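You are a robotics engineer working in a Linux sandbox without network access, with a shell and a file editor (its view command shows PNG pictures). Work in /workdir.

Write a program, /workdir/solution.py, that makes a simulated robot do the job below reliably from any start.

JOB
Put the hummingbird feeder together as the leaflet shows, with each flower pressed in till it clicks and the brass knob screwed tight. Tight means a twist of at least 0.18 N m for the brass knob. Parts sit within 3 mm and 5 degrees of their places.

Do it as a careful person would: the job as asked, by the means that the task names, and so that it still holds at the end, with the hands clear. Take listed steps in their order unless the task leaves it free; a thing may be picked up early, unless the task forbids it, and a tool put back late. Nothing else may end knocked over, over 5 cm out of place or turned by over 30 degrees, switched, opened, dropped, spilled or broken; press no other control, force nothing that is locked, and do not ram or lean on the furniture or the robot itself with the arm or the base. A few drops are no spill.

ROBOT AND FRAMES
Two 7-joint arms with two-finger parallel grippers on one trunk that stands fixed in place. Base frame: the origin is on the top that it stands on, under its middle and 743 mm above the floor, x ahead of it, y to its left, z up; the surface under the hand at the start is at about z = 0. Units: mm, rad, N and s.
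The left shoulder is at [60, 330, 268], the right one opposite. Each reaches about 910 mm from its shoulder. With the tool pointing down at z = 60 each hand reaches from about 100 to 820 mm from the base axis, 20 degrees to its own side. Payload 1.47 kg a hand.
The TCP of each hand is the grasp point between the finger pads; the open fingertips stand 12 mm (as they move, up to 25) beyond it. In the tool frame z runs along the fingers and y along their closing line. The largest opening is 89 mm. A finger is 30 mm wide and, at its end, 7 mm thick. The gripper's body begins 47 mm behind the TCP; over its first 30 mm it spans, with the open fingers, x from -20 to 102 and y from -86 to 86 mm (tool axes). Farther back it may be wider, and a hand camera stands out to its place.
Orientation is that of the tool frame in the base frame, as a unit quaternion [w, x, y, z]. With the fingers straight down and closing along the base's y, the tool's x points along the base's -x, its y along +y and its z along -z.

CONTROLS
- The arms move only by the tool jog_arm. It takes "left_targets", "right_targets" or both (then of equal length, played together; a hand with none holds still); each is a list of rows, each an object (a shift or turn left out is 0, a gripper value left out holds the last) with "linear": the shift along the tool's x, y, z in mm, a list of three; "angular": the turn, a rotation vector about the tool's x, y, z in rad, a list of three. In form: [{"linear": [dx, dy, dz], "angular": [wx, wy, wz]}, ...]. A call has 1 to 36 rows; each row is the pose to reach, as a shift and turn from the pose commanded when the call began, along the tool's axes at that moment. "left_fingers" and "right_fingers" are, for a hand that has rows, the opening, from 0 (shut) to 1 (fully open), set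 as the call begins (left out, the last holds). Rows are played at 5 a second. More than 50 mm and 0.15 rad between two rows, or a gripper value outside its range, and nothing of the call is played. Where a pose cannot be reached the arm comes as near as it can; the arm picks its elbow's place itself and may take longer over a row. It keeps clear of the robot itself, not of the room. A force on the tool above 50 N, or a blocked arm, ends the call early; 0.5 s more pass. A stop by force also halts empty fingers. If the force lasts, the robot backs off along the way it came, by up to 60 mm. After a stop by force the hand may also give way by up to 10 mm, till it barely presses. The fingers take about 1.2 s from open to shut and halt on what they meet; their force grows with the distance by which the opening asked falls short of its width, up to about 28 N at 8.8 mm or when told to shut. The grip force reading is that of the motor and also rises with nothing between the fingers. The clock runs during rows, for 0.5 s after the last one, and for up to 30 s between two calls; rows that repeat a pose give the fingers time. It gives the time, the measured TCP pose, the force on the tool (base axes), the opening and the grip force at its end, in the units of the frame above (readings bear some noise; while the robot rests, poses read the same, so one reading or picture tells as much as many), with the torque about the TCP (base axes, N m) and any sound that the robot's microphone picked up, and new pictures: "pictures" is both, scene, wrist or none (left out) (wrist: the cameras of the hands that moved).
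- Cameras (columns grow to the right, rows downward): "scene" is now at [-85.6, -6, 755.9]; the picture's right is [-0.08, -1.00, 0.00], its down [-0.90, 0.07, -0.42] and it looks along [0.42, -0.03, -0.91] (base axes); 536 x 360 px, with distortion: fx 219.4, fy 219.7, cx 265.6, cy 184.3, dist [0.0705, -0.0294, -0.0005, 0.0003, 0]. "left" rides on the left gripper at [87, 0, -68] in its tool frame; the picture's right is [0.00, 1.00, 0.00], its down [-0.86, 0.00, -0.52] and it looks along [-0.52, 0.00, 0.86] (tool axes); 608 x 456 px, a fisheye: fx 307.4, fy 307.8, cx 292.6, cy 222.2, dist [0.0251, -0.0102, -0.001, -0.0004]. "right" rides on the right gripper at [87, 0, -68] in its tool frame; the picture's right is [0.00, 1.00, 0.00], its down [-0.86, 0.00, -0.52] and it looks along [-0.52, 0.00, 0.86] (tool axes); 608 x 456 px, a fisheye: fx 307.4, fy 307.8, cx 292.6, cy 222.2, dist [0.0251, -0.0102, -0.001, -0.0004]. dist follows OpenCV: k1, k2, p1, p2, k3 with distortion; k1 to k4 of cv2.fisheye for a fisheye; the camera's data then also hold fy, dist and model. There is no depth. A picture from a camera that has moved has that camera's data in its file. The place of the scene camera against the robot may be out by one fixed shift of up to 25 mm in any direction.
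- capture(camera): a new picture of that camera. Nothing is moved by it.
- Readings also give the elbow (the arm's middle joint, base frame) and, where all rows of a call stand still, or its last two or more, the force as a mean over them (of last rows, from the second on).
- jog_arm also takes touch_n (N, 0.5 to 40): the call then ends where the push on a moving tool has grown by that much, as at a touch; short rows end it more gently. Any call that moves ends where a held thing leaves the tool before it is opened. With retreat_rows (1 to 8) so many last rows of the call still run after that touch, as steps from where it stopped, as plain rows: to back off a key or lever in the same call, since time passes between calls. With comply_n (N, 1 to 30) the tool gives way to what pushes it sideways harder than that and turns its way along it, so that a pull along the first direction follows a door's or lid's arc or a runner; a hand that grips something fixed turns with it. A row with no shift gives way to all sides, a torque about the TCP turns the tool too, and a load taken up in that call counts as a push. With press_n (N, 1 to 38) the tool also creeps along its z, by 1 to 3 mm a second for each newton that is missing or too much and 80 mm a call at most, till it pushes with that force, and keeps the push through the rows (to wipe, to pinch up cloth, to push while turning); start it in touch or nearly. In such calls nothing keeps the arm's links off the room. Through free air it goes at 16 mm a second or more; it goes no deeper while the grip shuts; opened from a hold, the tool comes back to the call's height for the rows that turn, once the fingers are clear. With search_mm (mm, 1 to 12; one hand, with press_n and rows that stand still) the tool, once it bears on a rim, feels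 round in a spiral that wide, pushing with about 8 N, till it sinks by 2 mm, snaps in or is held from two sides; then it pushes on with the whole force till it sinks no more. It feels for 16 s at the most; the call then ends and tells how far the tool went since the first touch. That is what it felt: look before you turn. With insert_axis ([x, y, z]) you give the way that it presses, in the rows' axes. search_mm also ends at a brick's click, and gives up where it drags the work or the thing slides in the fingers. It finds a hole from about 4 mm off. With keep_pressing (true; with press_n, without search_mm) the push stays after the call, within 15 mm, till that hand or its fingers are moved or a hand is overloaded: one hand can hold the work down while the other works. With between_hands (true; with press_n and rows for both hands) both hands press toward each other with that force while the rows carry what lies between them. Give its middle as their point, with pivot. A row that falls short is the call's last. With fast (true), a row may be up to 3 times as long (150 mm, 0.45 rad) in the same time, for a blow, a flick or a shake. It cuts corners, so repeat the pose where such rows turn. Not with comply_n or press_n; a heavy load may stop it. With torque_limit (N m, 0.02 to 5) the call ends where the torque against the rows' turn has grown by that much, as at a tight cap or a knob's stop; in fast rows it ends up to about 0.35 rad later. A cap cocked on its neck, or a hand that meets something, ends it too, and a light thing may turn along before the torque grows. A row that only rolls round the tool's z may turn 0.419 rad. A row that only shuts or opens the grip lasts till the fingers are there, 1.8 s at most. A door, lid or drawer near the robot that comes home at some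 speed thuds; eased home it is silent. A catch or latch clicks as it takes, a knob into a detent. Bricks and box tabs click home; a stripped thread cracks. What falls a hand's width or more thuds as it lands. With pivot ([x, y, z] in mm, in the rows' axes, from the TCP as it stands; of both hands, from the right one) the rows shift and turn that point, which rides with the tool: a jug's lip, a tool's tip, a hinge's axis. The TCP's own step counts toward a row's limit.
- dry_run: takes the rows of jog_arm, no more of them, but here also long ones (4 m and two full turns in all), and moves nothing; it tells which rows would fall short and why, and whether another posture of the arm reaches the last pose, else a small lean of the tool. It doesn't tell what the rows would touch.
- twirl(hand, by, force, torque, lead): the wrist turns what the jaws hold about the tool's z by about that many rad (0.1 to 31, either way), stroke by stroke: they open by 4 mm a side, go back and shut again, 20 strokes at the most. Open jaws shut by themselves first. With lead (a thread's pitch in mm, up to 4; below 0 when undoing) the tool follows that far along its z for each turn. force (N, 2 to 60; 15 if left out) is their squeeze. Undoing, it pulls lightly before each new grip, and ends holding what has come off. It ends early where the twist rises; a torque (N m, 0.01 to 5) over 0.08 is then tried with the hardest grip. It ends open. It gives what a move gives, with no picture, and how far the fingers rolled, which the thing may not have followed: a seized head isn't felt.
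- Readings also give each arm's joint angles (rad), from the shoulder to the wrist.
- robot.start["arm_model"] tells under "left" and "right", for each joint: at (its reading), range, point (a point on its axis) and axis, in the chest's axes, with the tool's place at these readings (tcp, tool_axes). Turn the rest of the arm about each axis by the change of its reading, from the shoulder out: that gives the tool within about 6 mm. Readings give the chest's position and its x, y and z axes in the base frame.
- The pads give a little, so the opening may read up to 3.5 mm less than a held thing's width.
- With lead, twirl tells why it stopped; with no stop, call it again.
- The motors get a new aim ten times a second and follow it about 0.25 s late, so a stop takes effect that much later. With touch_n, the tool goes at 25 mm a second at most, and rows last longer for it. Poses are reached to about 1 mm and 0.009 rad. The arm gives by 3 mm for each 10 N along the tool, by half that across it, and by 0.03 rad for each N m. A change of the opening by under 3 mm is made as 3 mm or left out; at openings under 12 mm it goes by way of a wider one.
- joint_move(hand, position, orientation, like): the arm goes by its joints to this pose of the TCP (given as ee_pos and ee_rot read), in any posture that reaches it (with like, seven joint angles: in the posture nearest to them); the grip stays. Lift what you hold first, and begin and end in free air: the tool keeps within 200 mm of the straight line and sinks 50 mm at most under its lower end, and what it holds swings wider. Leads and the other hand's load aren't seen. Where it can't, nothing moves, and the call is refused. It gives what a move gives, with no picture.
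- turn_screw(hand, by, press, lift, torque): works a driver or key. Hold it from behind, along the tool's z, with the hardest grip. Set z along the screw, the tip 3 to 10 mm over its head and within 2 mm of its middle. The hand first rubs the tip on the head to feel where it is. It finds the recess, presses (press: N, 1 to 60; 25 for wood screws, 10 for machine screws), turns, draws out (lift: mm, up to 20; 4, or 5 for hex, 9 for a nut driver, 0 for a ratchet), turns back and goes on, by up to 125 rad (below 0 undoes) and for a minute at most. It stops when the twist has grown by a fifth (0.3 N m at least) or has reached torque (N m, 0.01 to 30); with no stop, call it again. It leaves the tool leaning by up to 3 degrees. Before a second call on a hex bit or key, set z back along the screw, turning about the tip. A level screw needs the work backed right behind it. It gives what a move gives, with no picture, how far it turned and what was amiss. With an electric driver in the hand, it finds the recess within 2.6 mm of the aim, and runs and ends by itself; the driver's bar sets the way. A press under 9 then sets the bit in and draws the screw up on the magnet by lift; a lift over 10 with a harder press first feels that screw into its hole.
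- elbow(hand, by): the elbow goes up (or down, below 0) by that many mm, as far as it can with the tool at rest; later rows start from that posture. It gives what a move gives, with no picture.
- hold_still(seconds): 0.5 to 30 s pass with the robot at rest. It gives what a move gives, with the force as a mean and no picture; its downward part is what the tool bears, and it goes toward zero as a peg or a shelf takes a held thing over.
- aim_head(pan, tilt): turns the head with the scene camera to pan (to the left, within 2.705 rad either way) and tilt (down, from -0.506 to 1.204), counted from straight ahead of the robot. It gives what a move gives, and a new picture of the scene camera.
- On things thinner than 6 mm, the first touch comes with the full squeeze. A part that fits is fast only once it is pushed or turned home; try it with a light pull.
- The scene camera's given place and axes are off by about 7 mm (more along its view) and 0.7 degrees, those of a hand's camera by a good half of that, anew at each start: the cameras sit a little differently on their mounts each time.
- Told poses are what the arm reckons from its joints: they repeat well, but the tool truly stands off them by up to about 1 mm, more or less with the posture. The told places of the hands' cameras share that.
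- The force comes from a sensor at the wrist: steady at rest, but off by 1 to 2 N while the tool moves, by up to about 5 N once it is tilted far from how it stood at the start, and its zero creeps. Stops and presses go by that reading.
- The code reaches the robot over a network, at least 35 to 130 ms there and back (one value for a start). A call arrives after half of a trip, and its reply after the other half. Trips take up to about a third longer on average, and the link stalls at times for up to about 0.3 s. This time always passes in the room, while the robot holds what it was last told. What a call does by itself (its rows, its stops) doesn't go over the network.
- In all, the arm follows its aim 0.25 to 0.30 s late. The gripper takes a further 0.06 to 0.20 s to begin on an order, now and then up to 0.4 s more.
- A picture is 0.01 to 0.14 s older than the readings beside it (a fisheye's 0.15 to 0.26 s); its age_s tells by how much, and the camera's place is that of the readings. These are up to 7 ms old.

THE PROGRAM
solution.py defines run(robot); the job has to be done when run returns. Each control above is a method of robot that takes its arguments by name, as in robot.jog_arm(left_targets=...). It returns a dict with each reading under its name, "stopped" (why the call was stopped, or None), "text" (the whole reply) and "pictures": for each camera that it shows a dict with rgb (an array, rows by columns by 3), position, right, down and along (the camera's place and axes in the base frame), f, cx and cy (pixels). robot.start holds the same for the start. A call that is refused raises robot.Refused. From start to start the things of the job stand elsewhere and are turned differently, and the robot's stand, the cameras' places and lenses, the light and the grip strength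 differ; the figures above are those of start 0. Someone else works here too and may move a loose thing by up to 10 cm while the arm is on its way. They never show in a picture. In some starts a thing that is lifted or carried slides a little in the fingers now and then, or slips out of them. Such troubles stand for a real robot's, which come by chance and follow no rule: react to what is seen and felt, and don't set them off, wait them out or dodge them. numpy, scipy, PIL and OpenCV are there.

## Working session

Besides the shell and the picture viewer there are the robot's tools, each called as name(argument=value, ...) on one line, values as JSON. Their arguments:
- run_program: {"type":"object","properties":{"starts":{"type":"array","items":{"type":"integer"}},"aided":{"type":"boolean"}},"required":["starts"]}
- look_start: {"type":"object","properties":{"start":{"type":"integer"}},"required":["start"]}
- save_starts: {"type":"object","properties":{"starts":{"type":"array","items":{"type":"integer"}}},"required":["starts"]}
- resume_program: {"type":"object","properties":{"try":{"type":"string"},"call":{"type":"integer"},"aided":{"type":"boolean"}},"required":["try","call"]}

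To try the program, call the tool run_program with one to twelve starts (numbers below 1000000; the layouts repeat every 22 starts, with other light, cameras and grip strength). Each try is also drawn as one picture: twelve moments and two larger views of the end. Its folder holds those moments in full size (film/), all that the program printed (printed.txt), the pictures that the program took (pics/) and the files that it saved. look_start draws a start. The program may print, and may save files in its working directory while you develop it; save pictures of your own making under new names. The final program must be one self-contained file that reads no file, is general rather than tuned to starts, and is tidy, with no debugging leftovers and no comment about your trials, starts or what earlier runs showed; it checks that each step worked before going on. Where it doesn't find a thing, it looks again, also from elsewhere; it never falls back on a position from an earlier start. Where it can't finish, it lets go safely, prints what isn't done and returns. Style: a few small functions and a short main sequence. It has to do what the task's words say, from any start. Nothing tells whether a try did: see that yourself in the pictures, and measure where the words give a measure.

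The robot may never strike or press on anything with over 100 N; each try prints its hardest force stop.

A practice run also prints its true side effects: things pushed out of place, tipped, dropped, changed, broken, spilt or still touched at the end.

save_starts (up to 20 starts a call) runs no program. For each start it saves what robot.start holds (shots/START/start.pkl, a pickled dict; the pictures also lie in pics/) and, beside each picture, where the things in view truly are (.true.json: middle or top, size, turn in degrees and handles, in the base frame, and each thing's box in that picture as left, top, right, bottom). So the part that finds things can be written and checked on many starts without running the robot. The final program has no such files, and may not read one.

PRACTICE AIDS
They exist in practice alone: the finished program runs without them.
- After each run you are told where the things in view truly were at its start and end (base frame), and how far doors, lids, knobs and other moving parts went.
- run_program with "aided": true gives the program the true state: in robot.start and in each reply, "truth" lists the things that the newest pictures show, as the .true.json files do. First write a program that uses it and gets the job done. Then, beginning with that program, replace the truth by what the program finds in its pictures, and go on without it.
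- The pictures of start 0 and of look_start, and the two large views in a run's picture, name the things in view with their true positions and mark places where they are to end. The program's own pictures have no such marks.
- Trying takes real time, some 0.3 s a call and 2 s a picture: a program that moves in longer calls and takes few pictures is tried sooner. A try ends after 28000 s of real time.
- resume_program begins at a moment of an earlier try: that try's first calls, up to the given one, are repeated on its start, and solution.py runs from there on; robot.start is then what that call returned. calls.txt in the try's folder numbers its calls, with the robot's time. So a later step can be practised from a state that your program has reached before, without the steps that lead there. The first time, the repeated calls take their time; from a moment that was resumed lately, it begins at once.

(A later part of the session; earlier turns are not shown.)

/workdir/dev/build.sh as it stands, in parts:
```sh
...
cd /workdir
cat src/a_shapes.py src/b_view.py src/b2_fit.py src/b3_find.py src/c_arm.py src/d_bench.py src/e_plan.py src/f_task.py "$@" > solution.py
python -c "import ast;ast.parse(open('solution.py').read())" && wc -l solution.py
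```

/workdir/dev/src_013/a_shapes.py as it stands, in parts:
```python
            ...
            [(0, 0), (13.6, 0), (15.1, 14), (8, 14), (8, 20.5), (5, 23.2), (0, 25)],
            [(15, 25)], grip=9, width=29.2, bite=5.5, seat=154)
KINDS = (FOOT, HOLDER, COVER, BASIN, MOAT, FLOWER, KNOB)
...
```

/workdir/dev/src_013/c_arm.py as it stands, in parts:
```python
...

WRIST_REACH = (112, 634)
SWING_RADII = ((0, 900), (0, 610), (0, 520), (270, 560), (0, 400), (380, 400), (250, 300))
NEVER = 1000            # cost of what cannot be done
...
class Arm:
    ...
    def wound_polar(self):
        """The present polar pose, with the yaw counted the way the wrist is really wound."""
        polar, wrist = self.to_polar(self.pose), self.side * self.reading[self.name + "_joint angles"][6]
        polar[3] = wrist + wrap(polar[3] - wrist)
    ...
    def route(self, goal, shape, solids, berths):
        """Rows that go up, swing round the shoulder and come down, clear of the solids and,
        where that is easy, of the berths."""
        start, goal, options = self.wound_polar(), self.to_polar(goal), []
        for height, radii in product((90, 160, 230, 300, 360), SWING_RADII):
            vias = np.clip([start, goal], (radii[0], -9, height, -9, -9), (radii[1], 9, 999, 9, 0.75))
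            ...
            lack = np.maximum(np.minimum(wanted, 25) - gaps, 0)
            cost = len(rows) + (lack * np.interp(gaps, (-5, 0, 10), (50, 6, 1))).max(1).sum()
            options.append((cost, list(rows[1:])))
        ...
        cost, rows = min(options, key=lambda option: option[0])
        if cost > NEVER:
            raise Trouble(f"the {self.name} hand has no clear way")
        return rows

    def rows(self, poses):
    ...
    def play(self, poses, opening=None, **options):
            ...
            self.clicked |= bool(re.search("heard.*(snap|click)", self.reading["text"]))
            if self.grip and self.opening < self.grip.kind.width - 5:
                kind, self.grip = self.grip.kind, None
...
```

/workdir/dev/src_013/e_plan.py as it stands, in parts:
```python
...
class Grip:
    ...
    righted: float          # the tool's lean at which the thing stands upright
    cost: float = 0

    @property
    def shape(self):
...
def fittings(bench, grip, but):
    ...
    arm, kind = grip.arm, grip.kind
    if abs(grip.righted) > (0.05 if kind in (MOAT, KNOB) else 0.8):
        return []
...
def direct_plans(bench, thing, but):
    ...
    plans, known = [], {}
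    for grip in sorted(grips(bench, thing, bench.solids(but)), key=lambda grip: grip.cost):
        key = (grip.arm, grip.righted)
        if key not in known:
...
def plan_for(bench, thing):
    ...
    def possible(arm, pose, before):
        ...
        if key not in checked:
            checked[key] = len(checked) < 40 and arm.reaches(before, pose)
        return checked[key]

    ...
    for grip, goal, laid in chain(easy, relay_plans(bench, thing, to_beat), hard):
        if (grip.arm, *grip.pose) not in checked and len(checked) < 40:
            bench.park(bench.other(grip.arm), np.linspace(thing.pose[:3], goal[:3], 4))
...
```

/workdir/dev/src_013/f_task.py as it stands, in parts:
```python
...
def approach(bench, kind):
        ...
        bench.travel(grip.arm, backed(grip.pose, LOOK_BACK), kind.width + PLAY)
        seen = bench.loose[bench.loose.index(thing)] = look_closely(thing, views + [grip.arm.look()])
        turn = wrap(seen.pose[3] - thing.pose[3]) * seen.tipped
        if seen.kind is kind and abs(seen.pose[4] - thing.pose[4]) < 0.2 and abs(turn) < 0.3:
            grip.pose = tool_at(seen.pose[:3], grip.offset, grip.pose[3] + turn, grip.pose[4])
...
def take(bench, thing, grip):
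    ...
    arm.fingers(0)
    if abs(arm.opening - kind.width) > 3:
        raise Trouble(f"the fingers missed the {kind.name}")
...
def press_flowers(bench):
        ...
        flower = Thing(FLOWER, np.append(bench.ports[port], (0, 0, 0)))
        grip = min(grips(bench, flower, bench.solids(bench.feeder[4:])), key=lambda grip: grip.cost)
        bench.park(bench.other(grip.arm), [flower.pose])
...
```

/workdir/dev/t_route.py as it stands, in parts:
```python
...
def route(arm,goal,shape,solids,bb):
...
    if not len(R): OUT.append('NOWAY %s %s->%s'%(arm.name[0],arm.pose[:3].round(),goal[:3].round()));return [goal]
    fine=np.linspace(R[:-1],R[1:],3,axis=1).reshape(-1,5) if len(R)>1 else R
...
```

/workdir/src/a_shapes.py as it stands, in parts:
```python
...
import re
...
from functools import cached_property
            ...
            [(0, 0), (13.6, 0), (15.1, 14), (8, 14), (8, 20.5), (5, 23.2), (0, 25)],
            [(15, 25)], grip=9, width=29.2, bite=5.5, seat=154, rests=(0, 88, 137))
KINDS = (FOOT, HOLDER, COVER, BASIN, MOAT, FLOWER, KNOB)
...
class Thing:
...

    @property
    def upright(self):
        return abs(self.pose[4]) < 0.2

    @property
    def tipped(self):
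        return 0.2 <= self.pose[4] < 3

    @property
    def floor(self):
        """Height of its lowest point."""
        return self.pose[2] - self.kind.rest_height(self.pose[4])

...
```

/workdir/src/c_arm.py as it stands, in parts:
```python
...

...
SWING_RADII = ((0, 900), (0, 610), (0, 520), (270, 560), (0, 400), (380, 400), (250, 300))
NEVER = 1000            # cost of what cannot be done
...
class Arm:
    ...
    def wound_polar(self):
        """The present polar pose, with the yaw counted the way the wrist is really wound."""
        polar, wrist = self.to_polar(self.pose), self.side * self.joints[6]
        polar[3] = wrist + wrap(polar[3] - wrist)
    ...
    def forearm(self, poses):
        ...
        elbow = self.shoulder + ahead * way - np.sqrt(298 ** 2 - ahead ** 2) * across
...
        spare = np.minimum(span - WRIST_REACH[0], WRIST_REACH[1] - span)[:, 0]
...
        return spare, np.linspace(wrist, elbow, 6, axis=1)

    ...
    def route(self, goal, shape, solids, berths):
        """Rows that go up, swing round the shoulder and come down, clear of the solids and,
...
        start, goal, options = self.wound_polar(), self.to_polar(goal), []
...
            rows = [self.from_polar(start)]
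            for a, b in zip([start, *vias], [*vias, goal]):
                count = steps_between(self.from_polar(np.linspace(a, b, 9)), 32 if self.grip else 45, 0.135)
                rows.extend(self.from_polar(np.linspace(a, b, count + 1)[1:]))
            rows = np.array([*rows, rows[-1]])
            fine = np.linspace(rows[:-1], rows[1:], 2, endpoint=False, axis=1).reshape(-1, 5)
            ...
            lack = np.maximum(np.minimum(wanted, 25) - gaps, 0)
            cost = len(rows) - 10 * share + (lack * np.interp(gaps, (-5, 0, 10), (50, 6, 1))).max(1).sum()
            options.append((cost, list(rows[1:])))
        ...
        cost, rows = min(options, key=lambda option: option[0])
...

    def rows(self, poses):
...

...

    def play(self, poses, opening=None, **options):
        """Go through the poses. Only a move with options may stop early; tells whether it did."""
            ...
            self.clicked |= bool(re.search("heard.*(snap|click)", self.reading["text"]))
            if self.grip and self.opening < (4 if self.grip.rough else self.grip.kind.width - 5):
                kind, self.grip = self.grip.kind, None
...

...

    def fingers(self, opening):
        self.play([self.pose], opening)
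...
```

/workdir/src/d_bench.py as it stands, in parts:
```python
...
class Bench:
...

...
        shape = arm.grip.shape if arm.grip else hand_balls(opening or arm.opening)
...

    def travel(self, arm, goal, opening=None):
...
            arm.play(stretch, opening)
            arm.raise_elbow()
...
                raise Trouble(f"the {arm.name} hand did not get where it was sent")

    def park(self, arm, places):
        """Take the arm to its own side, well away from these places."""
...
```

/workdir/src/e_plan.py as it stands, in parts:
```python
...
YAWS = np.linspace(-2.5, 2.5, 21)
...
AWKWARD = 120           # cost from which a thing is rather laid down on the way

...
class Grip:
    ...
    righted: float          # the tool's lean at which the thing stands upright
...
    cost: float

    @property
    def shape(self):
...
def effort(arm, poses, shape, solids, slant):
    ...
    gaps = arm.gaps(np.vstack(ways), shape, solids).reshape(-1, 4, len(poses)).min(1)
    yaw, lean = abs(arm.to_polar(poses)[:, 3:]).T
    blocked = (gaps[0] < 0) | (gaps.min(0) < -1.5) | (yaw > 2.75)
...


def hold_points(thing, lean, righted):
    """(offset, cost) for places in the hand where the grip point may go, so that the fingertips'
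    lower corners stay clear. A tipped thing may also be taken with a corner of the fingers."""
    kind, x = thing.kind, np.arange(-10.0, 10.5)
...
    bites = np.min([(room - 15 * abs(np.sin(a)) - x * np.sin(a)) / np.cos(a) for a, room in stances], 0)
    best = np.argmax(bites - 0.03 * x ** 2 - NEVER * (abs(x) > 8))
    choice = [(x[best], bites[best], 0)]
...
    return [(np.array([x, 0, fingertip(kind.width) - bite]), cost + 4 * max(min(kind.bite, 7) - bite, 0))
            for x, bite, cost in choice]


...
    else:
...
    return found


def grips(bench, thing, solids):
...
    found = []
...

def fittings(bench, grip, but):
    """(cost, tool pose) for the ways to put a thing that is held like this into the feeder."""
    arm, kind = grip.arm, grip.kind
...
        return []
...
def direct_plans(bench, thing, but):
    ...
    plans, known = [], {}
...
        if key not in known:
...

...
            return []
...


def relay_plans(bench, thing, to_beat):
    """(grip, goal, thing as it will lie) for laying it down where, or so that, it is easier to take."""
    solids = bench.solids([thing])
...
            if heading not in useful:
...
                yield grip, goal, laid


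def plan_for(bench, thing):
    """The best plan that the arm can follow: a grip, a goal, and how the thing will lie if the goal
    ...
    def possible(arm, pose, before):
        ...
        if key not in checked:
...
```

```bash
cd /workdir && export OMP_NUM_THREADS=1 && cp -r src dev/src_013 && cat > /tmp/e.py <<'E'
exec(open('/workdir/dev/ed.py').read())
ed('src/a_shapes.py','bite=5.5, seat=154)','bite=5.5, seat=154, rests=(0, 88, 137))',
'''    @property
    def solids(self):
        if self.kind is HOLDER''','''    @property
    def middle(self):
        """The middle of the box around it."""
        surface = self.kind.mesh.reshape(-1, 3) @ thing_axes(self.pose).T
        return self.pose[:3] + (surface.min(0) + surface.max(0)) / 2

    @property
    def solids(self):
        if self.kind is HOLDER''')
ed('src/c_arm.py',
'''    @property
    def solids(self):''','''    @property
    def joints(self):
        return self.reading[self.name + "_joint angles"]

    @property
    def tangled(self):
        """Whether the upper arm or the wrist has turned over, or the wrist is at its stop."""
        _, _, upper_arm, _, forearm, bend, _ = self.joints
        return abs(upper_arm) > 2.2 or abs(forearm) > 1.6 or bend < -1.6

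    @property
    def solids(self):''',
'self.side * self.reading[self.name + "_joint angles"][6]','self.side * self.joints[6]',
'''        spare = np.minimum(span - WRIST_REACH[0], WRIST_REACH[1] - span)[:, 0]
''','''        hand_dip, arm_dip = (np.arctan2(-v[:, 2], -(v * unit(inward)).sum(-1)) for v in (along, wrist - elbow))
        spare = np.minimum(span - WRIST_REACH[0], WRIST_REACH[1] - span)[:, 0]
        spare = np.minimum(spare, 100 * (hand_dip - arm_dip + WRIST_BACK))
''',
'WRIST_REACH = (112, 634)\n','WRIST_REACH = (118, 634)\nWRIST_BACK = 1.25       # how far the hand can bend back from the forearm\n',
('        for height, radii in product','            rows = np.array([*rows, rows[-1]])'),
'''        low = (0.75, 0.5, 0) if self.grip else (0,)
        for height, radii, share in product((90, 160, 230, 300, 360), SWING_RADII, low):
            up, over = np.clip([start, goal], (radii[0], -9, height, -9, -9), (radii[1], 9, 999, 9, 9))
            up[4], over[4] = (lean if lean < 0.8 else 0.2 for lean in (up[4], over[4]))
            vias = [up, up + share * (over - up) * (1, 1, 0, 1, 1), over]
            rows = [self.from_polar(start)]
            for a, b in zip([start, *vias], [*vias, goal]):
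                count = steps_between(self.from_polar(np.linspace(a, b, 9)), 32 if self.grip else 45, 0.135)
                rows.extend(self.from_polar(np.linspace(a, b, count + 1)[1:]))
''',
'''            cost = len(rows) + (lack''','''            cost = len(rows) - 10 * share + (lack''',
'''        if cost > NEVER:
            raise Trouble(f"the {self.name} hand has no clear way")
        return rows
''','''        return rows if cost < NEVER else []
''',
'''where that is easy, of the berths."""''','''where that is easy, of the berths. A load stays low for as long as it can."""''',
('    def reaches','    def play'),
'''    def reaches(self, poses):
        """Whether the robot says that it can go through these poses."""
        return "fall short" not in self.robot.dry_run(**self.rows(poses))["text"]

''',
'self.opening < self.grip.kind.width - 5','self.opening < (4 if self.grip.rough else self.grip.kind.width - 5)',
'    def fingers(self','''    def untangle(self):
        """High above the table, bring the joints back to their plain posture."""
        bearing = np.clip(self.to_polar(self.pose)[1], -0.3, 0.3)
        pose = self.from_polar([400, bearing, 380, 0, 0.6])
        self.reading = self.robot.joint_move(
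            hand=self.name, position=pose[:3].tolist(), like=[-self.side * bearing, -0.6, 0, 2.4, 0, 0.8, 0],
            orientation=np.roll(Rotation.from_matrix(tool_axes(pose)).as_quat(), 1).tolist())

    def fingers(self''')
ed('src/d_bench.py',
('    def travel(self','    def park'),
'''    def route(self, arm, goal, opening=None):
        shape = arm.grip.shape if arm.grip else hand_balls(opening or arm.opening)
        berths = [post(foot.pose, 130, 100, ROD_TOP - 15) for foot in self.feeder[:1] if arm.grip]
        return arm.route(goal, shape, self.solids() + self.other(arm).solids, berths)

    def travel(self, arm, goal, opening=None):
        rows = self.route(arm, goal, opening)
        if not rows:
            raise Trouble(f"the {arm.name} hand has no clear way")
        for stretch in np.array_split([*rows, goal], 1 + len(rows) // 14):
            arm.play(stretch, opening)
            arm.raise_elbow()
            if length(arm.pose[:3] - stretch[-1, :3]) > 10:
                raise Trouble(f"the {arm.name} hand did not get where it was sent")

''')
ed('src/e_plan.py',
'''    cost: float = 0

''','''    rough: bool             # taken anyhow, only to be laid down again
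    cost: float

''',
'AWKWARD = 120 ','''LEANS = (0, 0.25, 0.5, 0.72, -0.25, -0.45)
AWKWARD = 120 ''',
('    yaw, lean = abs(arm.to_polar','def fittings'),
'''    yaw, lean = abs(arm.to_polar(poses)[:, 3:]).T
    blocked = (gaps[0] < 0) | (gaps.min(0) < -1.5) | (yaw > 2.75)
    twist = yaw ** 2 * (1 + 4 * lean) + 100 * (np.sin(yaw) * lean) ** 2
    return (np.clip(16 - gaps, 0, 16) ** 2).sum(0) / 8 + twist + NEVER * blocked


def hold_points(thing, lean, righted):
    """(offset, cost) for places in the hand where the grip point may go, so that the fingertips'
    lower corners stay clear. A tipped thing may also be taken with a corner of the fingers."""
    kind, x = thing.kind, np.arange(-10.0, 10.5)
    stances = [] if thing.upright else [(lean, thing.pose[2] - thing.floor - 1.2)]
    stances += [(righted, kind.bite + thing.tipped)] if abs(righted) < 0.8 else []
    bites = np.min([(room - 15 * abs(np.sin(a)) - x * np.sin(a)) / np.cos(a) for a, room in stances], 0)
    best = np.argmax(bites - 0.03 * x ** 2 - NEVER * (abs(x) > 8))
    choice = [(x[best], bites[best], 0)]
    choice += [(x[i], 6, 20) for i in (0, -1) if thing.tipped and bites[i] > 7]
    return [(np.array([x, 0, fingertip(kind.width) - bite]), cost + 4 * max(min(kind.bite, 7) - bite, 0))
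            for x, bite, cost in choice]


def ways_to_take(arm, thing):
    """All grips that fit the thing, whatever stands around it."""
    kind, (heading, tilt), yaws = thing.kind, thing.pose[3:5], arm.to_polar(thing.pose)[1] + YAWS
    if thing.tipped:
        ways = [([heading + PI * (side < 0)], lean, lean + side * tilt)
                for side in (1, -1) for lean in (*LEANS, 1)]
    else:
        ways = [(yaws, lean, lean + tilt) for lean in (LEANS if thing.upright else [-0.25])]
    found = [Grip(arm, kind, tool_at(thing.pose[:3], offset, yaw, lean), offset, righted, False, cost)
             for some_yaws, lean, righted in ways
             for offset, cost in hold_points(thing, lean, righted) for yaw in some_yaws]
    if not thing.upright:
        middle, offset = thing.middle, 19 * UP
        found += [Grip(arm, kind, raised(tool_at(middle, offset, yaw, lean), 5 * abs(lean)), offset, lean, True, 90)
                  for yaw in yaws for lean in LEANS]
    return found


def grips(bench, thing, solids):
    """The ways to take the thing, the easiest first; one that has been tried before costs more."""
    found = []
    for arm in bench.arms:
        ways = ways_to_take(arm, thing)
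        poses = np.array([grip.pose for grip in ways])
        costs = effort(arm, poses, hand_balls(thing.kind.width + PLAY), solids, True) + 8 * abs(poses[:, 4])
        for old in bench.tried:
            costs += 25 * (length((poses - old.pose) * (1, 1, 1, 60, 150)) < 30)
        found += [replace(grip, cost=grip.cost + cost) for grip, cost in zip(ways, costs) if cost < NEVER]
    return sorted(found, key=lambda grip: grip.cost)


''',
'    if abs(grip.righted) > (0.05','    if grip.rough or abs(grip.righted) > (0.05',
'sorted(grips(bench, thing, bench.solids(but)), key=lambda grip: grip.cost)','grips(bench, thing, bench.solids(but))',
'key = (grip.arm, grip.righted)','key = (grip.arm, grip.righted, *grip.offset)',
('def relay_plans','def plan_for'),
'''def layings(thing, grip, spot, solids):
    """(cost, goal, thing as it will lie) for the ways to lay it down there. What lies on its back
    or side is turned toward upright as far as the hand can."""
    kind, arm, tilt, lean = thing.kind, grip.arm, thing.pose[4], grip.pose[4]
    height, yaws = (grip.pose[:3] + tool_axes(grip.pose) @ grip.offset)[2] - thing.floor, YAWS[::2]
    if tilt > 1.2 and not grip.rough:
        lean, yaws = np.clip(grip.righted, -0.45, 1.08), np.zeros(1)
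        height = kind.rest_height(grip.righted - lean)
        tilt = max(rest for rest in np.radians(kind.rests) if rest < abs(grip.righted - lean) + 0.7)
        if abs(lean - grip.pose[4]) < 0.9:
            return []
    goals = np.array([tool_at(raised(spot, height), grip.offset, yaw, lean)
                      for yaw in arm.to_polar(np.append(spot, (0, 0)))[1] + yaws])
    costs = grip.cost + effort(arm, goals, hand_balls(kind.width + PLAY), solids, False)
    headings = (goals[:, 3] + PI * (grip.righted < lean)) * (tilt > 0.2)
    return [(cost, goal, Thing(kind, np.array([*spot[:2], kind.rest_height(tilt), heading, tilt, 0])))
            for cost, goal, heading in zip(costs, goals, headings) if cost < NEVER]


def relay_plans(bench, thing, to_beat):
    """(grip, goal, thing as it will lie) for laying it down where, or so that, it is easier to take."""
    solids = bench.solids([thing])
    holds = grips(bench, thing, solids)
    for rough, spot in product((False, True), islice(free_spots(bench, thing), 10)):
        best = [grip for arm in bench.arms for grip in [g for g in holds if (g.arm, g.rough) == (arm, rough)][:4]]
        plans, useful = [(*laying, grip) for grip in best for laying in layings(thing, grip, spot, solids)], {}
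        for cost, goal, laid, grip in sorted(plans, key=lambda plan: plan[0]):
            heading = laid.pose[3]
            if heading not in useful:
                useful[heading] = rough or thing.pose[4] > 1.2 or any(
                    plan[0] < to_beat for plan in direct_plans(bench, laid, [thing]))
            if useful[heading] and cost < to_beat:
                yield grip, goal, laid


''',
'''            checked[key] = len(checked) < 40 and arm.reaches(before, pose)
''','''            rows = bench.route(arm, before, thing.kind.width + PLAY) if len(checked) < 50 else []
            checked[key] = bool(rows) and arm.reaches([*rows[2::3], before, pose])
''','len(checked) < 40:','len(checked) < 50:')
ed('src/a_shapes.py','from dataclasses import dataclass','from dataclasses import dataclass, replace')
ed('src/f_task.py',
('def look_closely','def side_view'),
'''def look_closely(bench, thing, views):
    """The loose thing as these close views show it; it may have rolled or been moved."""
    kind = thing.kind
    if kind.colour == "yellow":
        kind = KNOB if brassy(thing.pose[:3], views) else FLOWER
    found = [recognise(kind, thing.pose, views, thing.floor)]
    if found[0][1] < 1.5 * SURE:
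        found += find(views, kind.colour, 1, [t for t in bench.loose + bench.feeder if t is not thing])
    seen, score = max(found, key=lambda result: result[1])
    if score < SURE:
        raise Trouble(f"the {thing.kind.name} is not where it was")
    return seen


''',
'look_closely(thing, views + [grip.arm.look()])','look_closely(bench, thing, views + [grip.arm.look()])',
('        if seen.kind is kind and abs(seen.pose[4]','            return seen, grip'),
'''        changes = apart(seen.pose, thing.pose) / 12, (seen.pose[4] - thing.pose[4]) / 0.2, turn / 0.3
        if seen.kind is kind and max(np.abs(changes)) < 1:
            point = seen.pose[:3] + grip.pose[:3] + tool_axes(grip.pose) @ grip.offset - thing.pose[:3]
            grip.pose = tool_at(point, grip.offset, grip.pose[3] + turn, grip.pose[4])
''',
'    if abs(arm.opening - kind.width) > 3:','    if arm.opening < 5 or abs(arm.opening - kind.width) > 3 and not grip.rough:',
('def let_go','# ---------------------------------------------------------------- putting'),
'''def let_go(arm, by=LOOK_BACK):
    """Open the fingers a little and draw the hand up."""
    arm.grip = None
    arm.fingers(arm.opening + 10)
    arm.move(raised(arm.pose, by))


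def lay_down(bench, arm, goal):
    bench.travel(arm, raised(goal, 40))
    if not arm.feel(raised(goal, 10), 4):
        arm.feel(raised(goal, -4), 1.5)
    let_go(arm)


''',
'grip = min(grips(bench, flower, bench.solids(bench.feeder[4:])), key=lambda grip: grip.cost)','grip = grips(bench, flower, bench.solids(bench.feeder[4:]))[0]',
('def free_hands','def withdraw'),
'''def free_hands(bench):
    """Put back what a hand still holds, draw the hands clear and set the arms straight."""
    for arm in bench.arms:
        if arm.grip:
            lay_down(bench, arm, arm.grip.pose)
        elif bench.stale and arm.pose[2] < ROD_TOP + 40:
            let_go(arm)
        if arm.tangled:
            arm.play(line(arm.pose, raised(arm.pose, 340 - arm.pose[2]), 35), comply_n=15)
            arm.untangle()


def next_step(bench):
    free_hands(bench)
    if bench.stale:
        bench.survey()
    elif len(bench.feeder[4:]) > bench.clicks:
        press_flowers(bench)
    else:
        advance(bench)


''')
ed('src/f_task.py',"            arm.play(line(arm.pose, raised(arm.pose, 340 - arm.pose[2]), 35), comply_n=15)\n","            arm.move(raised(arm.pose, 340 - arm.pose[2]))\n")
ed('dev/t_route.py',"""    try:R=np.array(r0(arm,goal,shape,solids,bb))
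    except Trouble: OUT""","""    R=np.array(r0(arm,goal,shape,solids,bb))
    if sys._getframe(2).f_code.co_name=='possible':return list(R)
    if not len(R): OUT""")
E
python /tmp/e.py && dev/build.sh dev/logwrap.py && python dev/names.py; (python dev/t_plan.py 12 2 10 11 15 20 21 2>&1 | cut -c1-200 > /tmp/o2; python dev/t_route.py $(seq 0 7) > /tmp/o0 2>&1) & python dev/t_route.py $(seq 8 21) > /tmp/o1 2>&1; wait; cat /tmp/o2; cat /tmp/o0 /tmp/o1 | cut -c1-230 | tr '\n' ';'
```

```text
1430 solution.py
UNDEFINED top self
unused: []
12 5s l7 r2 r15 r30 r32 r32 r44 r43 
   flower58@92,-64 l r409 y0.4 l-0.25 c58/122 [-10.  19.] -> r478 y-0.5 l-0.25 RELAY [350. -35.] 
   flower58@350,-35 r r405 y-2.2 l-0.25 c40/90 [-10.  19.] -> r571 y0.0 l0.76  
   brass knob0@574,8 r r616 y0.0 l-0.25 c23/-1 [ 4. 22.] -> r415 y0.0 l-0.25 RELAY [350. -35.] r2 
2 5s l4 l4 r4 l31 r35 r35 r44 r45 
   flower58@331,215 l r285 y2.3 l-0.25 c45/90 [-10.  19.] -> r570 y0.0 l0.76  r4 
10 3s l0 l0 r0 l36 l30 l35 l48 l41 
   flower58@428,310 l r383 y-0.0 l-0.25 c27/91 [-10.  19.] -> r464 y0.5 l0.76  r0 
11 3s r4 r4 r4 r32 l34 r35 r43 
   flower180@456,21 l r504 y0.0 l-0.25 c33/-1 [ 4. 26.] -> r465 y0.0 l1.08 RELAY [ 275. -110.] 
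   flower58@275,-110 r r304 y1.3 l0.25 c11/88 [ 6. 16.] -> r229 y-0.2 l-0.76  
   flower180@179,93 l r267 y0.0 l-0.25 c33/-1 [ 4. 26.] -> r502 y0.0 l1.08 RELAY [ 350. -110.] 
   flower58@350,-110 l r541 y0.0 l-0.25 c26/85 [-10.  19.] -> r648 y-0.3 l0.76  r4 
15 5s r1 r1 r1 r30 r32 r34 r35 l43 
   flower180@459,100 l r463 y0.0 l-0.25 c33/-1 [ 4. 26.] -> r477 y0.0 l1.08 RELAY [350. -80.] 
   flower58@350,-80 r r381 y1.5 l0.25 c41/102 [10. 19.] -> r272 y-0.5 l-0.76  r1 
20 3s r4 r4 
   cover0@822,60 l r807 y0.0 l0.50 c5/22 [-8. 16.] -> r618 y0.0 l0.50  r32 l32 r35 r46 r57 
   flower180@225,171 l r231 y0.0 l-0.25 c33/-1 [ 4. 26.] -> r477 y0.0 l1.08 RELAY [350. -80.] 
   flower58@350,-80 l r516 y0.0 l-0.25 c26/72 [-10.  19.] -> r611 y0.0 l0.76  l5 
21 4s r3 r3 
   cover0@847,-50 r r831 y-0.5 l0.72 c37/58 [-8. 17.] -> r566 y0.0 l0.72  r31 r34 r34 r44 r54 r49 
   brass knob0@828,90 l r800 y0.0 l0.50 c16/-1 [-8. 23.] -> r492 y0.0 l0.50 RELAY [380. -50.] r3 
0 9s ;1 9s ;2 5s ;3 7s ;4 9s r arm-4(463,-4);5 13s l things6(7,31);6 9s ;7 10s ;8 8s ;9 9s ;10 6s ;11 7s ;12 12s l leaf7(288,7) r things8(294,23);14 5s ;15 7s ;16 6s r wall-35(-35,48)[ 237 -689  298  182 -603  305] l mast1(7,17);17 8s r mast-2(1,227);18 8s ;19 10s r arm2(390,26) r things4(20,37) r things5(5,31);20 12s ;21 9s ;
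```

```bash
cd /workdir && wc -l src/*.py && cat src/e_plan.py
```

```text
  250 src/a_shapes.py
   83 src/b2_fit.py
  101 src/b3_find.py
  113 src/b_view.py
  210 src/c_arm.py
  165 src/d_bench.py
  182 src/e_plan.py
  258 src/f_task.py
 1362 total
# ---------------------------------------------------------------- choosing how to hold a thing

PLAY = 12               # how much wider than a thing the fingers open
LOOK_BACK = 70          # how far short of a grip the hand stops to look
YAWS = np.linspace(-2.5, 2.5, 21)
LEANS = (0, 0.25, 0.5, 0.72, -0.25, -0.45)
AWKWARD = 120           # cost from which a thing is rather laid down on the way


@dataclass(eq=False)
class Grip:
    arm: Arm
    kind: Kind
    pose: np.ndarray        # the tool's pose as it takes the thing
    offset: np.ndarray      # the thing's grip point in tool axes
    righted: float          # the tool's lean at which the thing stands upright
    rough: bool             # taken anyhow, only to be laid down again
    cost: float

    @property
    def shape(self):
        """Balls in tool axes that fill the hand and what it holds."""
        radius = self.kind.bulk[0][0]
        centres = np.vstack([(radius - 13) * level(turns(16)), 0 * UP]) + (13 - self.kind.grip) * UP
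        centres = centres @ tool_axes([0, 0, 0, 0, self.righted]) + self.offset
        return np.vstack([np.column_stack([centres, np.full(17, 15)]), hand_balls(self.kind.width)])


def effort(arm, poses, shape, solids, slant):
    """How tight and awkward each pose is, come to from above or (slant) along the fingers."""
    ways = [backed(poses, by) if slant else raised(poses, by) for by in (0, 25, 50, 75)]
    gaps = arm.gaps(np.vstack(ways), shape, solids).reshape(-1, 4, len(poses)).min(1)
    yaw, lean = abs(arm.to_polar(poses)[:, 3:]).T
    blocked = (gaps[0] < 0) | (gaps.min(0) < -1.5) | (yaw > 2.75)
    twist = yaw ** 2 * (1 + 4 * lean) + 100 * (np.sin(yaw) * lean) ** 2
    return (np.clip(16 - gaps, 0, 16) ** 2).sum(0) / 8 + twist + NEVER * blocked


def hold_points(thing, lean, righted):
    """(offset, cost) for places in the hand where the grip point may go, so that the fingertips'
    lower corners stay clear. A tipped thing may also be taken with a corner of the fingers."""
    kind, x = thing.kind, np.arange(-10.0, 10.5)
    stances = [] if thing.upright else [(lean, thing.pose[2] - thing.floor - 1.2)]
    stances += [(righted, kind.bite + thing.tipped)] if abs(righted) < 0.8 else []
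    bites = np.min([(room - 15 * abs(np.sin(a)) - x * np.sin(a)) / np.cos(a) for a, room in stances], 0)
    best = np.argmax(bites - 0.03 * x ** 2 - NEVER * (abs(x) > 8))
    choice = [(x[best], bites[best], 0)]
    choice += [(x[i], 6, 20) for i in (0, -1) if thing.tipped and bites[i] > 7]
    return [(np.array([x, 0, fingertip(kind.width) - bite]), cost + 4 * max(min(kind.bite, 7) - bite, 0))
            for x, bite, cost in choice]


def ways_to_take(arm, thing):
    """All grips that fit the thing, whatever stands around it."""
    kind, (heading, tilt), yaws = thing.kind, thing.pose[3:5], arm.to_polar(thing.pose)[1] + YAWS
    if thing.tipped:
        ways = [([heading + PI * (side < 0)], lean, lean + side * tilt)
                for side in (1, -1) for lean in (*LEANS, 1)]
    else:
        ways = [(yaws, lean, lean + tilt) for lean in (LEANS if thing.upright else [-0.25])]
    found = [Grip(arm, kind, tool_at(thing.pose[:3], offset, yaw, lean), offset, righted, False, cost)
             for some_yaws, lean, righted in ways
             for offset, cost in hold_points(thing, lean, righted) for yaw in some_yaws]
    if not thing.upright:
        middle, offset = thing.middle, 19 * UP
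        found += [Grip(arm, kind, raised(tool_at(middle, offset, yaw, lean), 5 * abs(lean)), offset, lean, True, 90)
                  for yaw in yaws for lean in LEANS]
    return found


def grips(bench, thing, solids):
    """The ways to take the thing, the easiest first; one that has been tried before costs more."""
    found = []
    for arm in bench.arms:
        ways = ways_to_take(arm, thing)
        poses = np.array([grip.pose for grip in ways])
        costs = effort(arm, poses, hand_balls(thing.kind.width + PLAY), solids, True) + 8 * abs(poses[:, 4])
        for old in bench.tried:
            costs += 25 * (length((poses - old.pose) * (1, 1, 1, 60, 150)) < 30)
        found += [replace(grip, cost=grip.cost + cost) for grip, cost in zip(ways, costs) if cost < NEVER]
    return sorted(found, key=lambda grip: grip.cost)


def fittings(bench, grip, but):
    """(cost, tool pose) for the ways to put a thing that is held like this into the feeder."""
    arm, kind = grip.arm, grip.kind
    if grip.rough or abs(grip.righted) > (0.05 if kind in (MOAT, KNOB) else 0.8):
        return []
    poses = np.array([tool_at(seat, grip.offset, arm.to_polar(np.append(seat, (0, 0)))[1] + yaw, grip.righted)
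                      for seat in bench.seats(kind) for yaw in YAWS])
    solids = bench.solids(but + ([] if kind is FLOWER else bench.feeder[:4]))
    costs = effort(arm, raised(poses, 2), hand_balls(kind.width + 10), solids, False)
    costs += 25 * abs(grip.righted) + (abs(apart(poses, arm.shoulder) - 400) / 100) ** 2
    return [(costs[i], poses[i]) for i in np.argsort(costs)[:6] if costs[i] < NEVER]


def direct_plans(bench, thing, but):
    """(cost, grip, goal) for taking the thing straight to its seat, the best first."""
    plans, known = [], {}
    for grip in grips(bench, thing, bench.solids(but)):
        key = (grip.arm, grip.righted, *grip.offset)
        if key not in known:
            known[key] = fittings(bench, grip, but)
        plans += [(grip.cost + cost, grip, goal) for cost, goal in known[key]]
        if len(plans) > 60:
            break
    return sorted(plans, key=lambda plan: plan[0])


def free_spots(bench, thing):
    """Places between the shoulders where the thing could be laid down, the roomiest first."""
    spots = np.mgrid[170:561:15, -290:291:15, 10:11].reshape(3, -1).T.astype(float)
    solids = bench.solids([thing]) + [post(arm.shoulder, 130, 0, 330) for arm in bench.arms]
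    room = np.min([solid(spots) for solid in solids], 0) - thing.kind.bulk[0][0]
    room = np.minimum(room, apart(spots, bench.top.pose) - 110)
    merit = np.minimum(room, 70) - 0.05 * apart(spots, (350, bench.top.pose[1] / 3))
    while (room > 15).any():
        spot = spots[np.argmax(np.where(room > 15, merit, -NEVER))]
        room[apart(spots, spot) < 70] = 0
        yield spot * (1, 1, 0)


def layings(thing, grip, spot, solids):
    """(cost, goal, thing as it will lie) for the ways to lay it down there. What lies on its back
    or side is turned toward upright as far as the hand can."""
    kind, arm, tilt, lean = thing.kind, grip.arm, thing.pose[4], grip.pose[4]
    height, yaws = (grip.pose[:3] + tool_axes(grip.pose) @ grip.offset)[2] - thing.floor, YAWS[::2]
    if tilt > 1.2 and not grip.rough:
        lean, yaws = np.clip(grip.righted, -0.45, 1.08), np.zeros(1)
        height = kind.rest_height(grip.righted - lean)
        tilt = max(rest for rest in np.radians(kind.rests) if rest < abs(grip.righted - lean) + 0.7)
        if abs(lean - grip.pose[4]) < 0.9:
            return []
    goals = np.array([tool_at(raised(spot, height), grip.offset, yaw, lean)
                      for yaw in arm.to_polar(np.append(spot, (0, 0)))[1] + yaws])
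    costs = grip.cost + effort(arm, goals, hand_balls(kind.width + PLAY), solids, False)
    headings = (goals[:, 3] + PI * (grip.righted < lean)) * (tilt > 0.2)
    return [(cost, goal, Thing(kind, np.array([*spot[:2], kind.rest_height(tilt), heading, tilt, 0])))
            for cost, goal, heading in zip(costs, goals, headings) if cost < NEVER]


def relay_plans(bench, thing, to_beat):
    """(grip, goal, thing as it will lie) for laying it down where, or so that, it is easier to take."""
    solids = bench.solids([thing])
    holds = grips(bench, thing, solids)
    for rough, spot in product((False, True), islice(free_spots(bench, thing), 10)):
        best = [grip for arm in bench.arms for grip in [g for g in holds if (g.arm, g.rough) == (arm, rough)][:4]]
        plans, useful = [(*laying, grip) for grip in best for laying in layings(thing, grip, spot, solids)], {}
        for cost, goal, laid, grip in sorted(plans, key=lambda plan: plan[0]):
            heading = laid.pose[3]
            if heading not in useful:
                useful[heading] = rough or thing.pose[4] > 1.2 or any(
                    plan[0] < to_beat for plan in direct_plans(bench, laid, [thing]))
            if useful[heading] and cost < to_beat:
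                yield grip, goal, laid


def plan_for(bench, thing):
    """The best plan that the arm can follow: a grip, a goal, and how the thing will lie if the goal
    is on the table."""
    checked = {}

    def possible(arm, pose, before):
        key = (arm, *pose)
        if key not in checked:
            rows = bench.route(arm, before, thing.kind.width + PLAY) if len(checked) < 50 else []
            checked[key] = bool(rows) and arm.reaches([*rows[2::3], before, pose])
        return checked[key]

    direct = direct_plans(bench, thing, [thing])
    easy = [(grip, goal, None) for cost, grip, goal in direct if cost < AWKWARD]
    hard = [(grip, goal, None) for cost, grip, goal in direct if cost >= AWKWARD]
    to_beat = min([cost for cost, *_ in direct if cost >= AWKWARD], default=NEVER) - 15
    for grip, goal, laid in chain(easy, relay_plans(bench, thing, to_beat), hard):
        if (grip.arm, *grip.pose) not in checked and len(checked) < 50:
            bench.park(bench.other(grip.arm), np.linspace(thing.pose[:3], goal[:3], 4))
        if (possible(grip.arm, grip.pose, backed(grip.pose, LOOK_BACK))
                and possible(grip.arm, goal, raised(goal, 60))):
            return grip, goal, laid
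    raise Trouble(f"no way to take the {thing.kind.name} was found")
```

```bash
cd /workdir && cat src/f_task.py
```

```text
# ---------------------------------------------------------------- taking and laying down

SAG = 7                 # how far a load may have slid down in the fingers
PALM = 46.2             # from the TCP back to the gripper's body


def look_closely(bench, thing, views):
    """The loose thing as these close views show it; it may have rolled or been moved."""
    kind = thing.kind
    if kind.colour == "yellow":
        kind = KNOB if brassy(thing.pose[:3], views) else FLOWER
    found = [recognise(kind, thing.pose, views, thing.floor)]
    if found[0][1] < 1.5 * SURE:
        found += find(views, kind.colour, 1, [t for t in bench.loose + bench.feeder if t is not thing])
    seen, score = max(found, key=lambda result: result[1])
    if score < SURE:
        raise Trouble(f"the {thing.kind.name} is not where it was")
    return seen


def side_view(bench, arm, thing):
    """A close view across a tipped thing, which shows the way that it points."""
    poses = np.array([backed([*thing.pose[:3], thing.pose[3] + turn, lean], LOOK_BACK + 25)
                      for turn in (-2, -1.3, 1.3, 2) for lean in (-0.3, 0, 0.5)])
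    costs = effort(arm, poses, hand_balls(OPEN), bench.solids(), True)
    bench.travel(arm, poses[np.argmin(costs)], OPEN)
    return arm.look()


def approach(bench, kind):
    """Bring a hand to just short of a thing of that kind; returns the thing and the plan for it."""
    for _ in range(8):
        choice = [thing for thing in bench.loose if thing.kind is kind and bench.walls(thing.pose) > 80]
        if not choice:
            break
        thing = min(choice, key=lambda t: (not t.upright, apart(t.pose, bench.top.pose)))
        grip, goal, laid = plan_for(bench, thing)
        views = [side_view(bench, grip.arm, thing)] if thing.tipped else []
        bench.travel(grip.arm, backed(grip.pose, LOOK_BACK), kind.width + PLAY)
        seen = bench.loose[bench.loose.index(thing)] = look_closely(bench, thing, views + [grip.arm.look()])
        turn = wrap(seen.pose[3] - thing.pose[3]) * seen.tipped
        changes = apart(seen.pose, thing.pose) / 12, (seen.pose[4] - thing.pose[4]) / 0.2, turn / 0.3
        if seen.kind is kind and max(np.abs(changes)) < 1:
            point = seen.pose[:3] + grip.pose[:3] + tool_axes(grip.pose) @ grip.offset - thing.pose[:3]
            grip.pose = tool_at(point, grip.offset, grip.pose[3] + turn, grip.pose[4])
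            return seen, grip, goal, laid
    raise Trouble(f"no {kind.name} was found")


def take(bench, thing, grip):
    arm, kind = grip.arm, thing.kind
    bench.tried.append(grip)
    arm.move(backed(grip.pose, 50))
    if arm.feel(grip.pose, 4, force=4):
        if length(arm.pose[:3] - grip.pose[:3]) > 3:
            raise Trouble(f"the fingers met something on the way to the {kind.name}")
        arm.move(backed(arm.pose, 1.5))
    arm.fingers(0)
    if arm.opening < 5 or abs(arm.opening - kind.width) > 3 and not grip.rough:
        raise Trouble(f"the fingers missed the {kind.name}")
    grip.pose = arm.pose
    grip.offset = (thing.pose[:3] - arm.pose[:3]) @ tool_axes(arm.pose)
    grip.offset[1] = 0
    arm.grip = grip
    bench.loose.remove(thing)


def let_go(arm, by=LOOK_BACK):
    """Open the fingers a little and draw the hand up."""
    arm.grip = None
    arm.fingers(arm.opening + 10)
    arm.move(raised(arm.pose, by))


def lay_down(bench, arm, goal):
    bench.travel(arm, raised(goal, 40))
    if not arm.feel(raised(goal, 10), 4):
        arm.feel(raised(goal, -4), 1.5)
    let_go(arm)


# ---------------------------------------------------------------- putting the feeder together

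def find_seat(bench, arm, goal):
    """Look at the feeder past the load; returns the goal as it has to be."""
    grip, kind, axes = arm.grip, arm.grip.kind, tool_axes(goal)
    seat, eye = goal[:3] + axes @ grip.offset, axes @ (CAMERA - grip.offset) + kind.grip * UP
    sides = np.array([0.82, -0.82, 1.25, -1.25, 1.7, -1.7])
    past = max(50, kind.bulk[0][0] + 22) * level(goal[3] + sides)
    beside = np.tile(raised(goal, ROD_TOP + 16 - kind.seat), (len(sides), 1))
    beside[:, :2] += (bench.top.pose[:3] - seat - past - (past - eye) * 30 / eye[2])[:, :2]
    costs = effort(arm, beside, grip.shape, bench.solids() + bench.other(arm).solids, False)
    costs += 10 * abs(sides) + np.maximum(130 + kind.bulk[0][0] - apart(beside, arm.shoulder), 0)
    bench.travel(arm, beside[np.argmin(costs)])
    view = arm.look()
    view.hide(view.from_tool(grip.offset) + kind.mesh[:, ::6].reshape(-1, 3))
    if not bench.check_feeder([view], bench.top.pose) or bench.to_do[0] is not kind:
        raise Trouble("the feeder is not as it was")
    return tool_at(min(bench.seats(kind), key=lambda other: apart(other, seat)), grip.offset, *goal[3:])


def lower(arm, height, slack, search):
    """Bring the tool down to within `slack` of that height, feeling for the hole wherever the
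    load catches; tells whether it got there."""
    for _ in range(4):
        if not arm.feel(raised(arm.pose, height - 6 - arm.pose[2]), 2):
            return False
        caught = arm.pose[2]
        if caught < height + slack:
            return True
        if not arm.press(10, search_mm=search) and arm.pose[2] > caught - 5:
            return False
        if arm.pose[2] < height + slack + SAG:
            return True
    return False


def insert(bench, arm, goal):
    """Set the load into its seat; returns the seat."""
    kind = arm.grip.kind
    entry = (COVER_PLATE if kind is FLOWER else ROD_TOP) - kind.seat
    for search in (4, 7):
        goal = find_seat(bench, arm, goal)
        above = raised(goal, arm.pose[2] - goal[2])
        arm.move(above)
        arm.move(raised(goal, entry + 12))
        if lower(arm, ROD_TOP - PALM if kind is MOAT else goal[2], 10 if kind is KNOB else 4, search):
            return goal[:3] + tool_axes(goal) @ arm.grip.offset
        if arm.feel(raised(arm.pose, above[2] - arm.pose[2]), 5, force=10):
            let_go(arm)
            break
    raise Trouble(f"the {kind.name} did not go into its seat")


def click_in(arm, seat):
    """Push the flower home with the shut fingertips; it has to click, or to be home already."""
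    yaw, lean = arm.pose[3:]
    edge = np.array([15 * np.sign(lean) * (abs(lean) > 0.1), 0, 0])
    home = tool_at(np.append(seat[:2], FLOWER_TOP), fingertip(0) * UP - edge, yaw, lean)
    arm.move(raised(home, 12), 0)
    if not arm.feel(raised(home, -4), 2) or arm.pose[2] > home[2] + 9:
        raise Trouble("the flower does not stand in its port")
    for force in (16, 24, 32):
        if not arm.clicked:
            arm.press(force)
    if not arm.clicked:
        arm.move(raised(home, 20))
        arm.feel(raised(home, -4), 1.5)
        if arm.pose[2] > home[2] + 2:
            raise Trouble("the flower does not click")
    arm.move(raised(arm.pose, 30))


def screw_tight(arm):
    """Turn the knob; tells whether the wrist came to feel the torque."""
    arm.grip = None
    for _ in range(5):
        arm.reading = arm.robot.twirl(hand=arm.name, by=25, force=25, torque=0.25, lead=1.25)
        if "rose to the torque asked for" in arm.reading["text"]:
            return True
    return False


def look_back(bench, arm):
    """Draw the hand up and see how the feeder stands now; returns the view."""
    arm.move(raised(arm.pose, ROD_TOP + 65 - arm.pose[2]), OPEN)
    view = arm.look()
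    if not bench.check_feeder([view], bench.top.pose):
        raise Trouble("the feeder is not where it was")
    return view


def install(bench, arm, goal):
    kind, count, arm.clicked = arm.grip.kind, len(bench.feeder), False
    seat = insert(bench, arm, goal)
    tight = kind is KNOB and screw_tight(arm)
    let_go(arm, 26)
    if kind is FLOWER:
        click_in(arm, seat)
        bench.clicks += 1
    view = look_back(bench, arm)
    if kind is KNOB:
        knob, score = fit(ways_to_lie(KNOB, seat, KNOB.seat)[:1], [view], (1, 1, 7, 0, 0, 0))
        bench.tight = tight and score > SURE and knob.floor < KNOB.seat + 3
    if len(bench.feeder) == count and not bench.tight:
        raise Trouble(f"the {kind.name} is not home")


def press_flowers(bench):
    """Push on each flower in the cover, as one of them is not known to have clicked."""
    for port in np.flatnonzero(bench.filled):
        flower = Thing(FLOWER, np.append(bench.ports[port], (0, 0, 0)))
        grip = grips(bench, flower, bench.solids(bench.feeder[4:]))[0]
        bench.park(bench.other(grip.arm), [flower.pose])
        bench.travel(grip.arm, raised(grip.pose, 60), OPEN)
        look_back(bench, grip.arm)
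        grip.arm.clicked = False
        click_in(grip.arm, bench.ports[port])
    bench.clicks = bench.filled.sum()


# ---------------------------------------------------------------- the main sequence

def advance(bench):
    """Take the next part and fit it, or lay it down where it is easier to take."""
    thing, grip, goal, laid = approach(bench, bench.to_do[0])
    take(bench, thing, grip)
    if laid:
        lay_down(bench, grip.arm, goal)
        bench.loose.append(laid)
    else:
        install(bench, grip.arm, goal)


def free_hands(bench):
    """Put back what a hand still holds, draw the hands clear and set the arms straight."""
    for arm in bench.arms:
        if arm.grip:
            lay_down(bench, arm, arm.grip.pose)
        elif bench.stale and arm.pose[2] < ROD_TOP + 40:
            let_go(arm)
        if arm.tangled:
            arm.move(raised(arm.pose, 340 - arm.pose[2]))
            arm.untangle()


def next_step(bench):
    free_hands(bench)
    if bench.stale:
        bench.survey()
    elif len(bench.feeder[4:]) > bench.clicks:
        press_flowers(bench)
    else:
        advance(bench)


def withdraw(bench):
    free_hands(bench)
    for arm in bench.arms:
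        bench.park(arm, [thing.pose for thing in bench.feeder] or [(200, 0)])


def attempt(step, bench, robot):
    try:
        step(bench)
    except (Trouble, robot.Refused) as trouble:
        print(f"A step failed: {trouble}.")
        bench.stale = True


def run(robot):
    bench = Bench(robot)
    for _ in range(40):
        if not bench.to_do or bench.surveys > 8:
            break
        attempt(next_step, bench, robot)
    attempt(withdraw, bench, robot)
    print("Not done: " + ", ".join(kind.name for kind in bench.to_do) if bench.to_do else "Done.")
```

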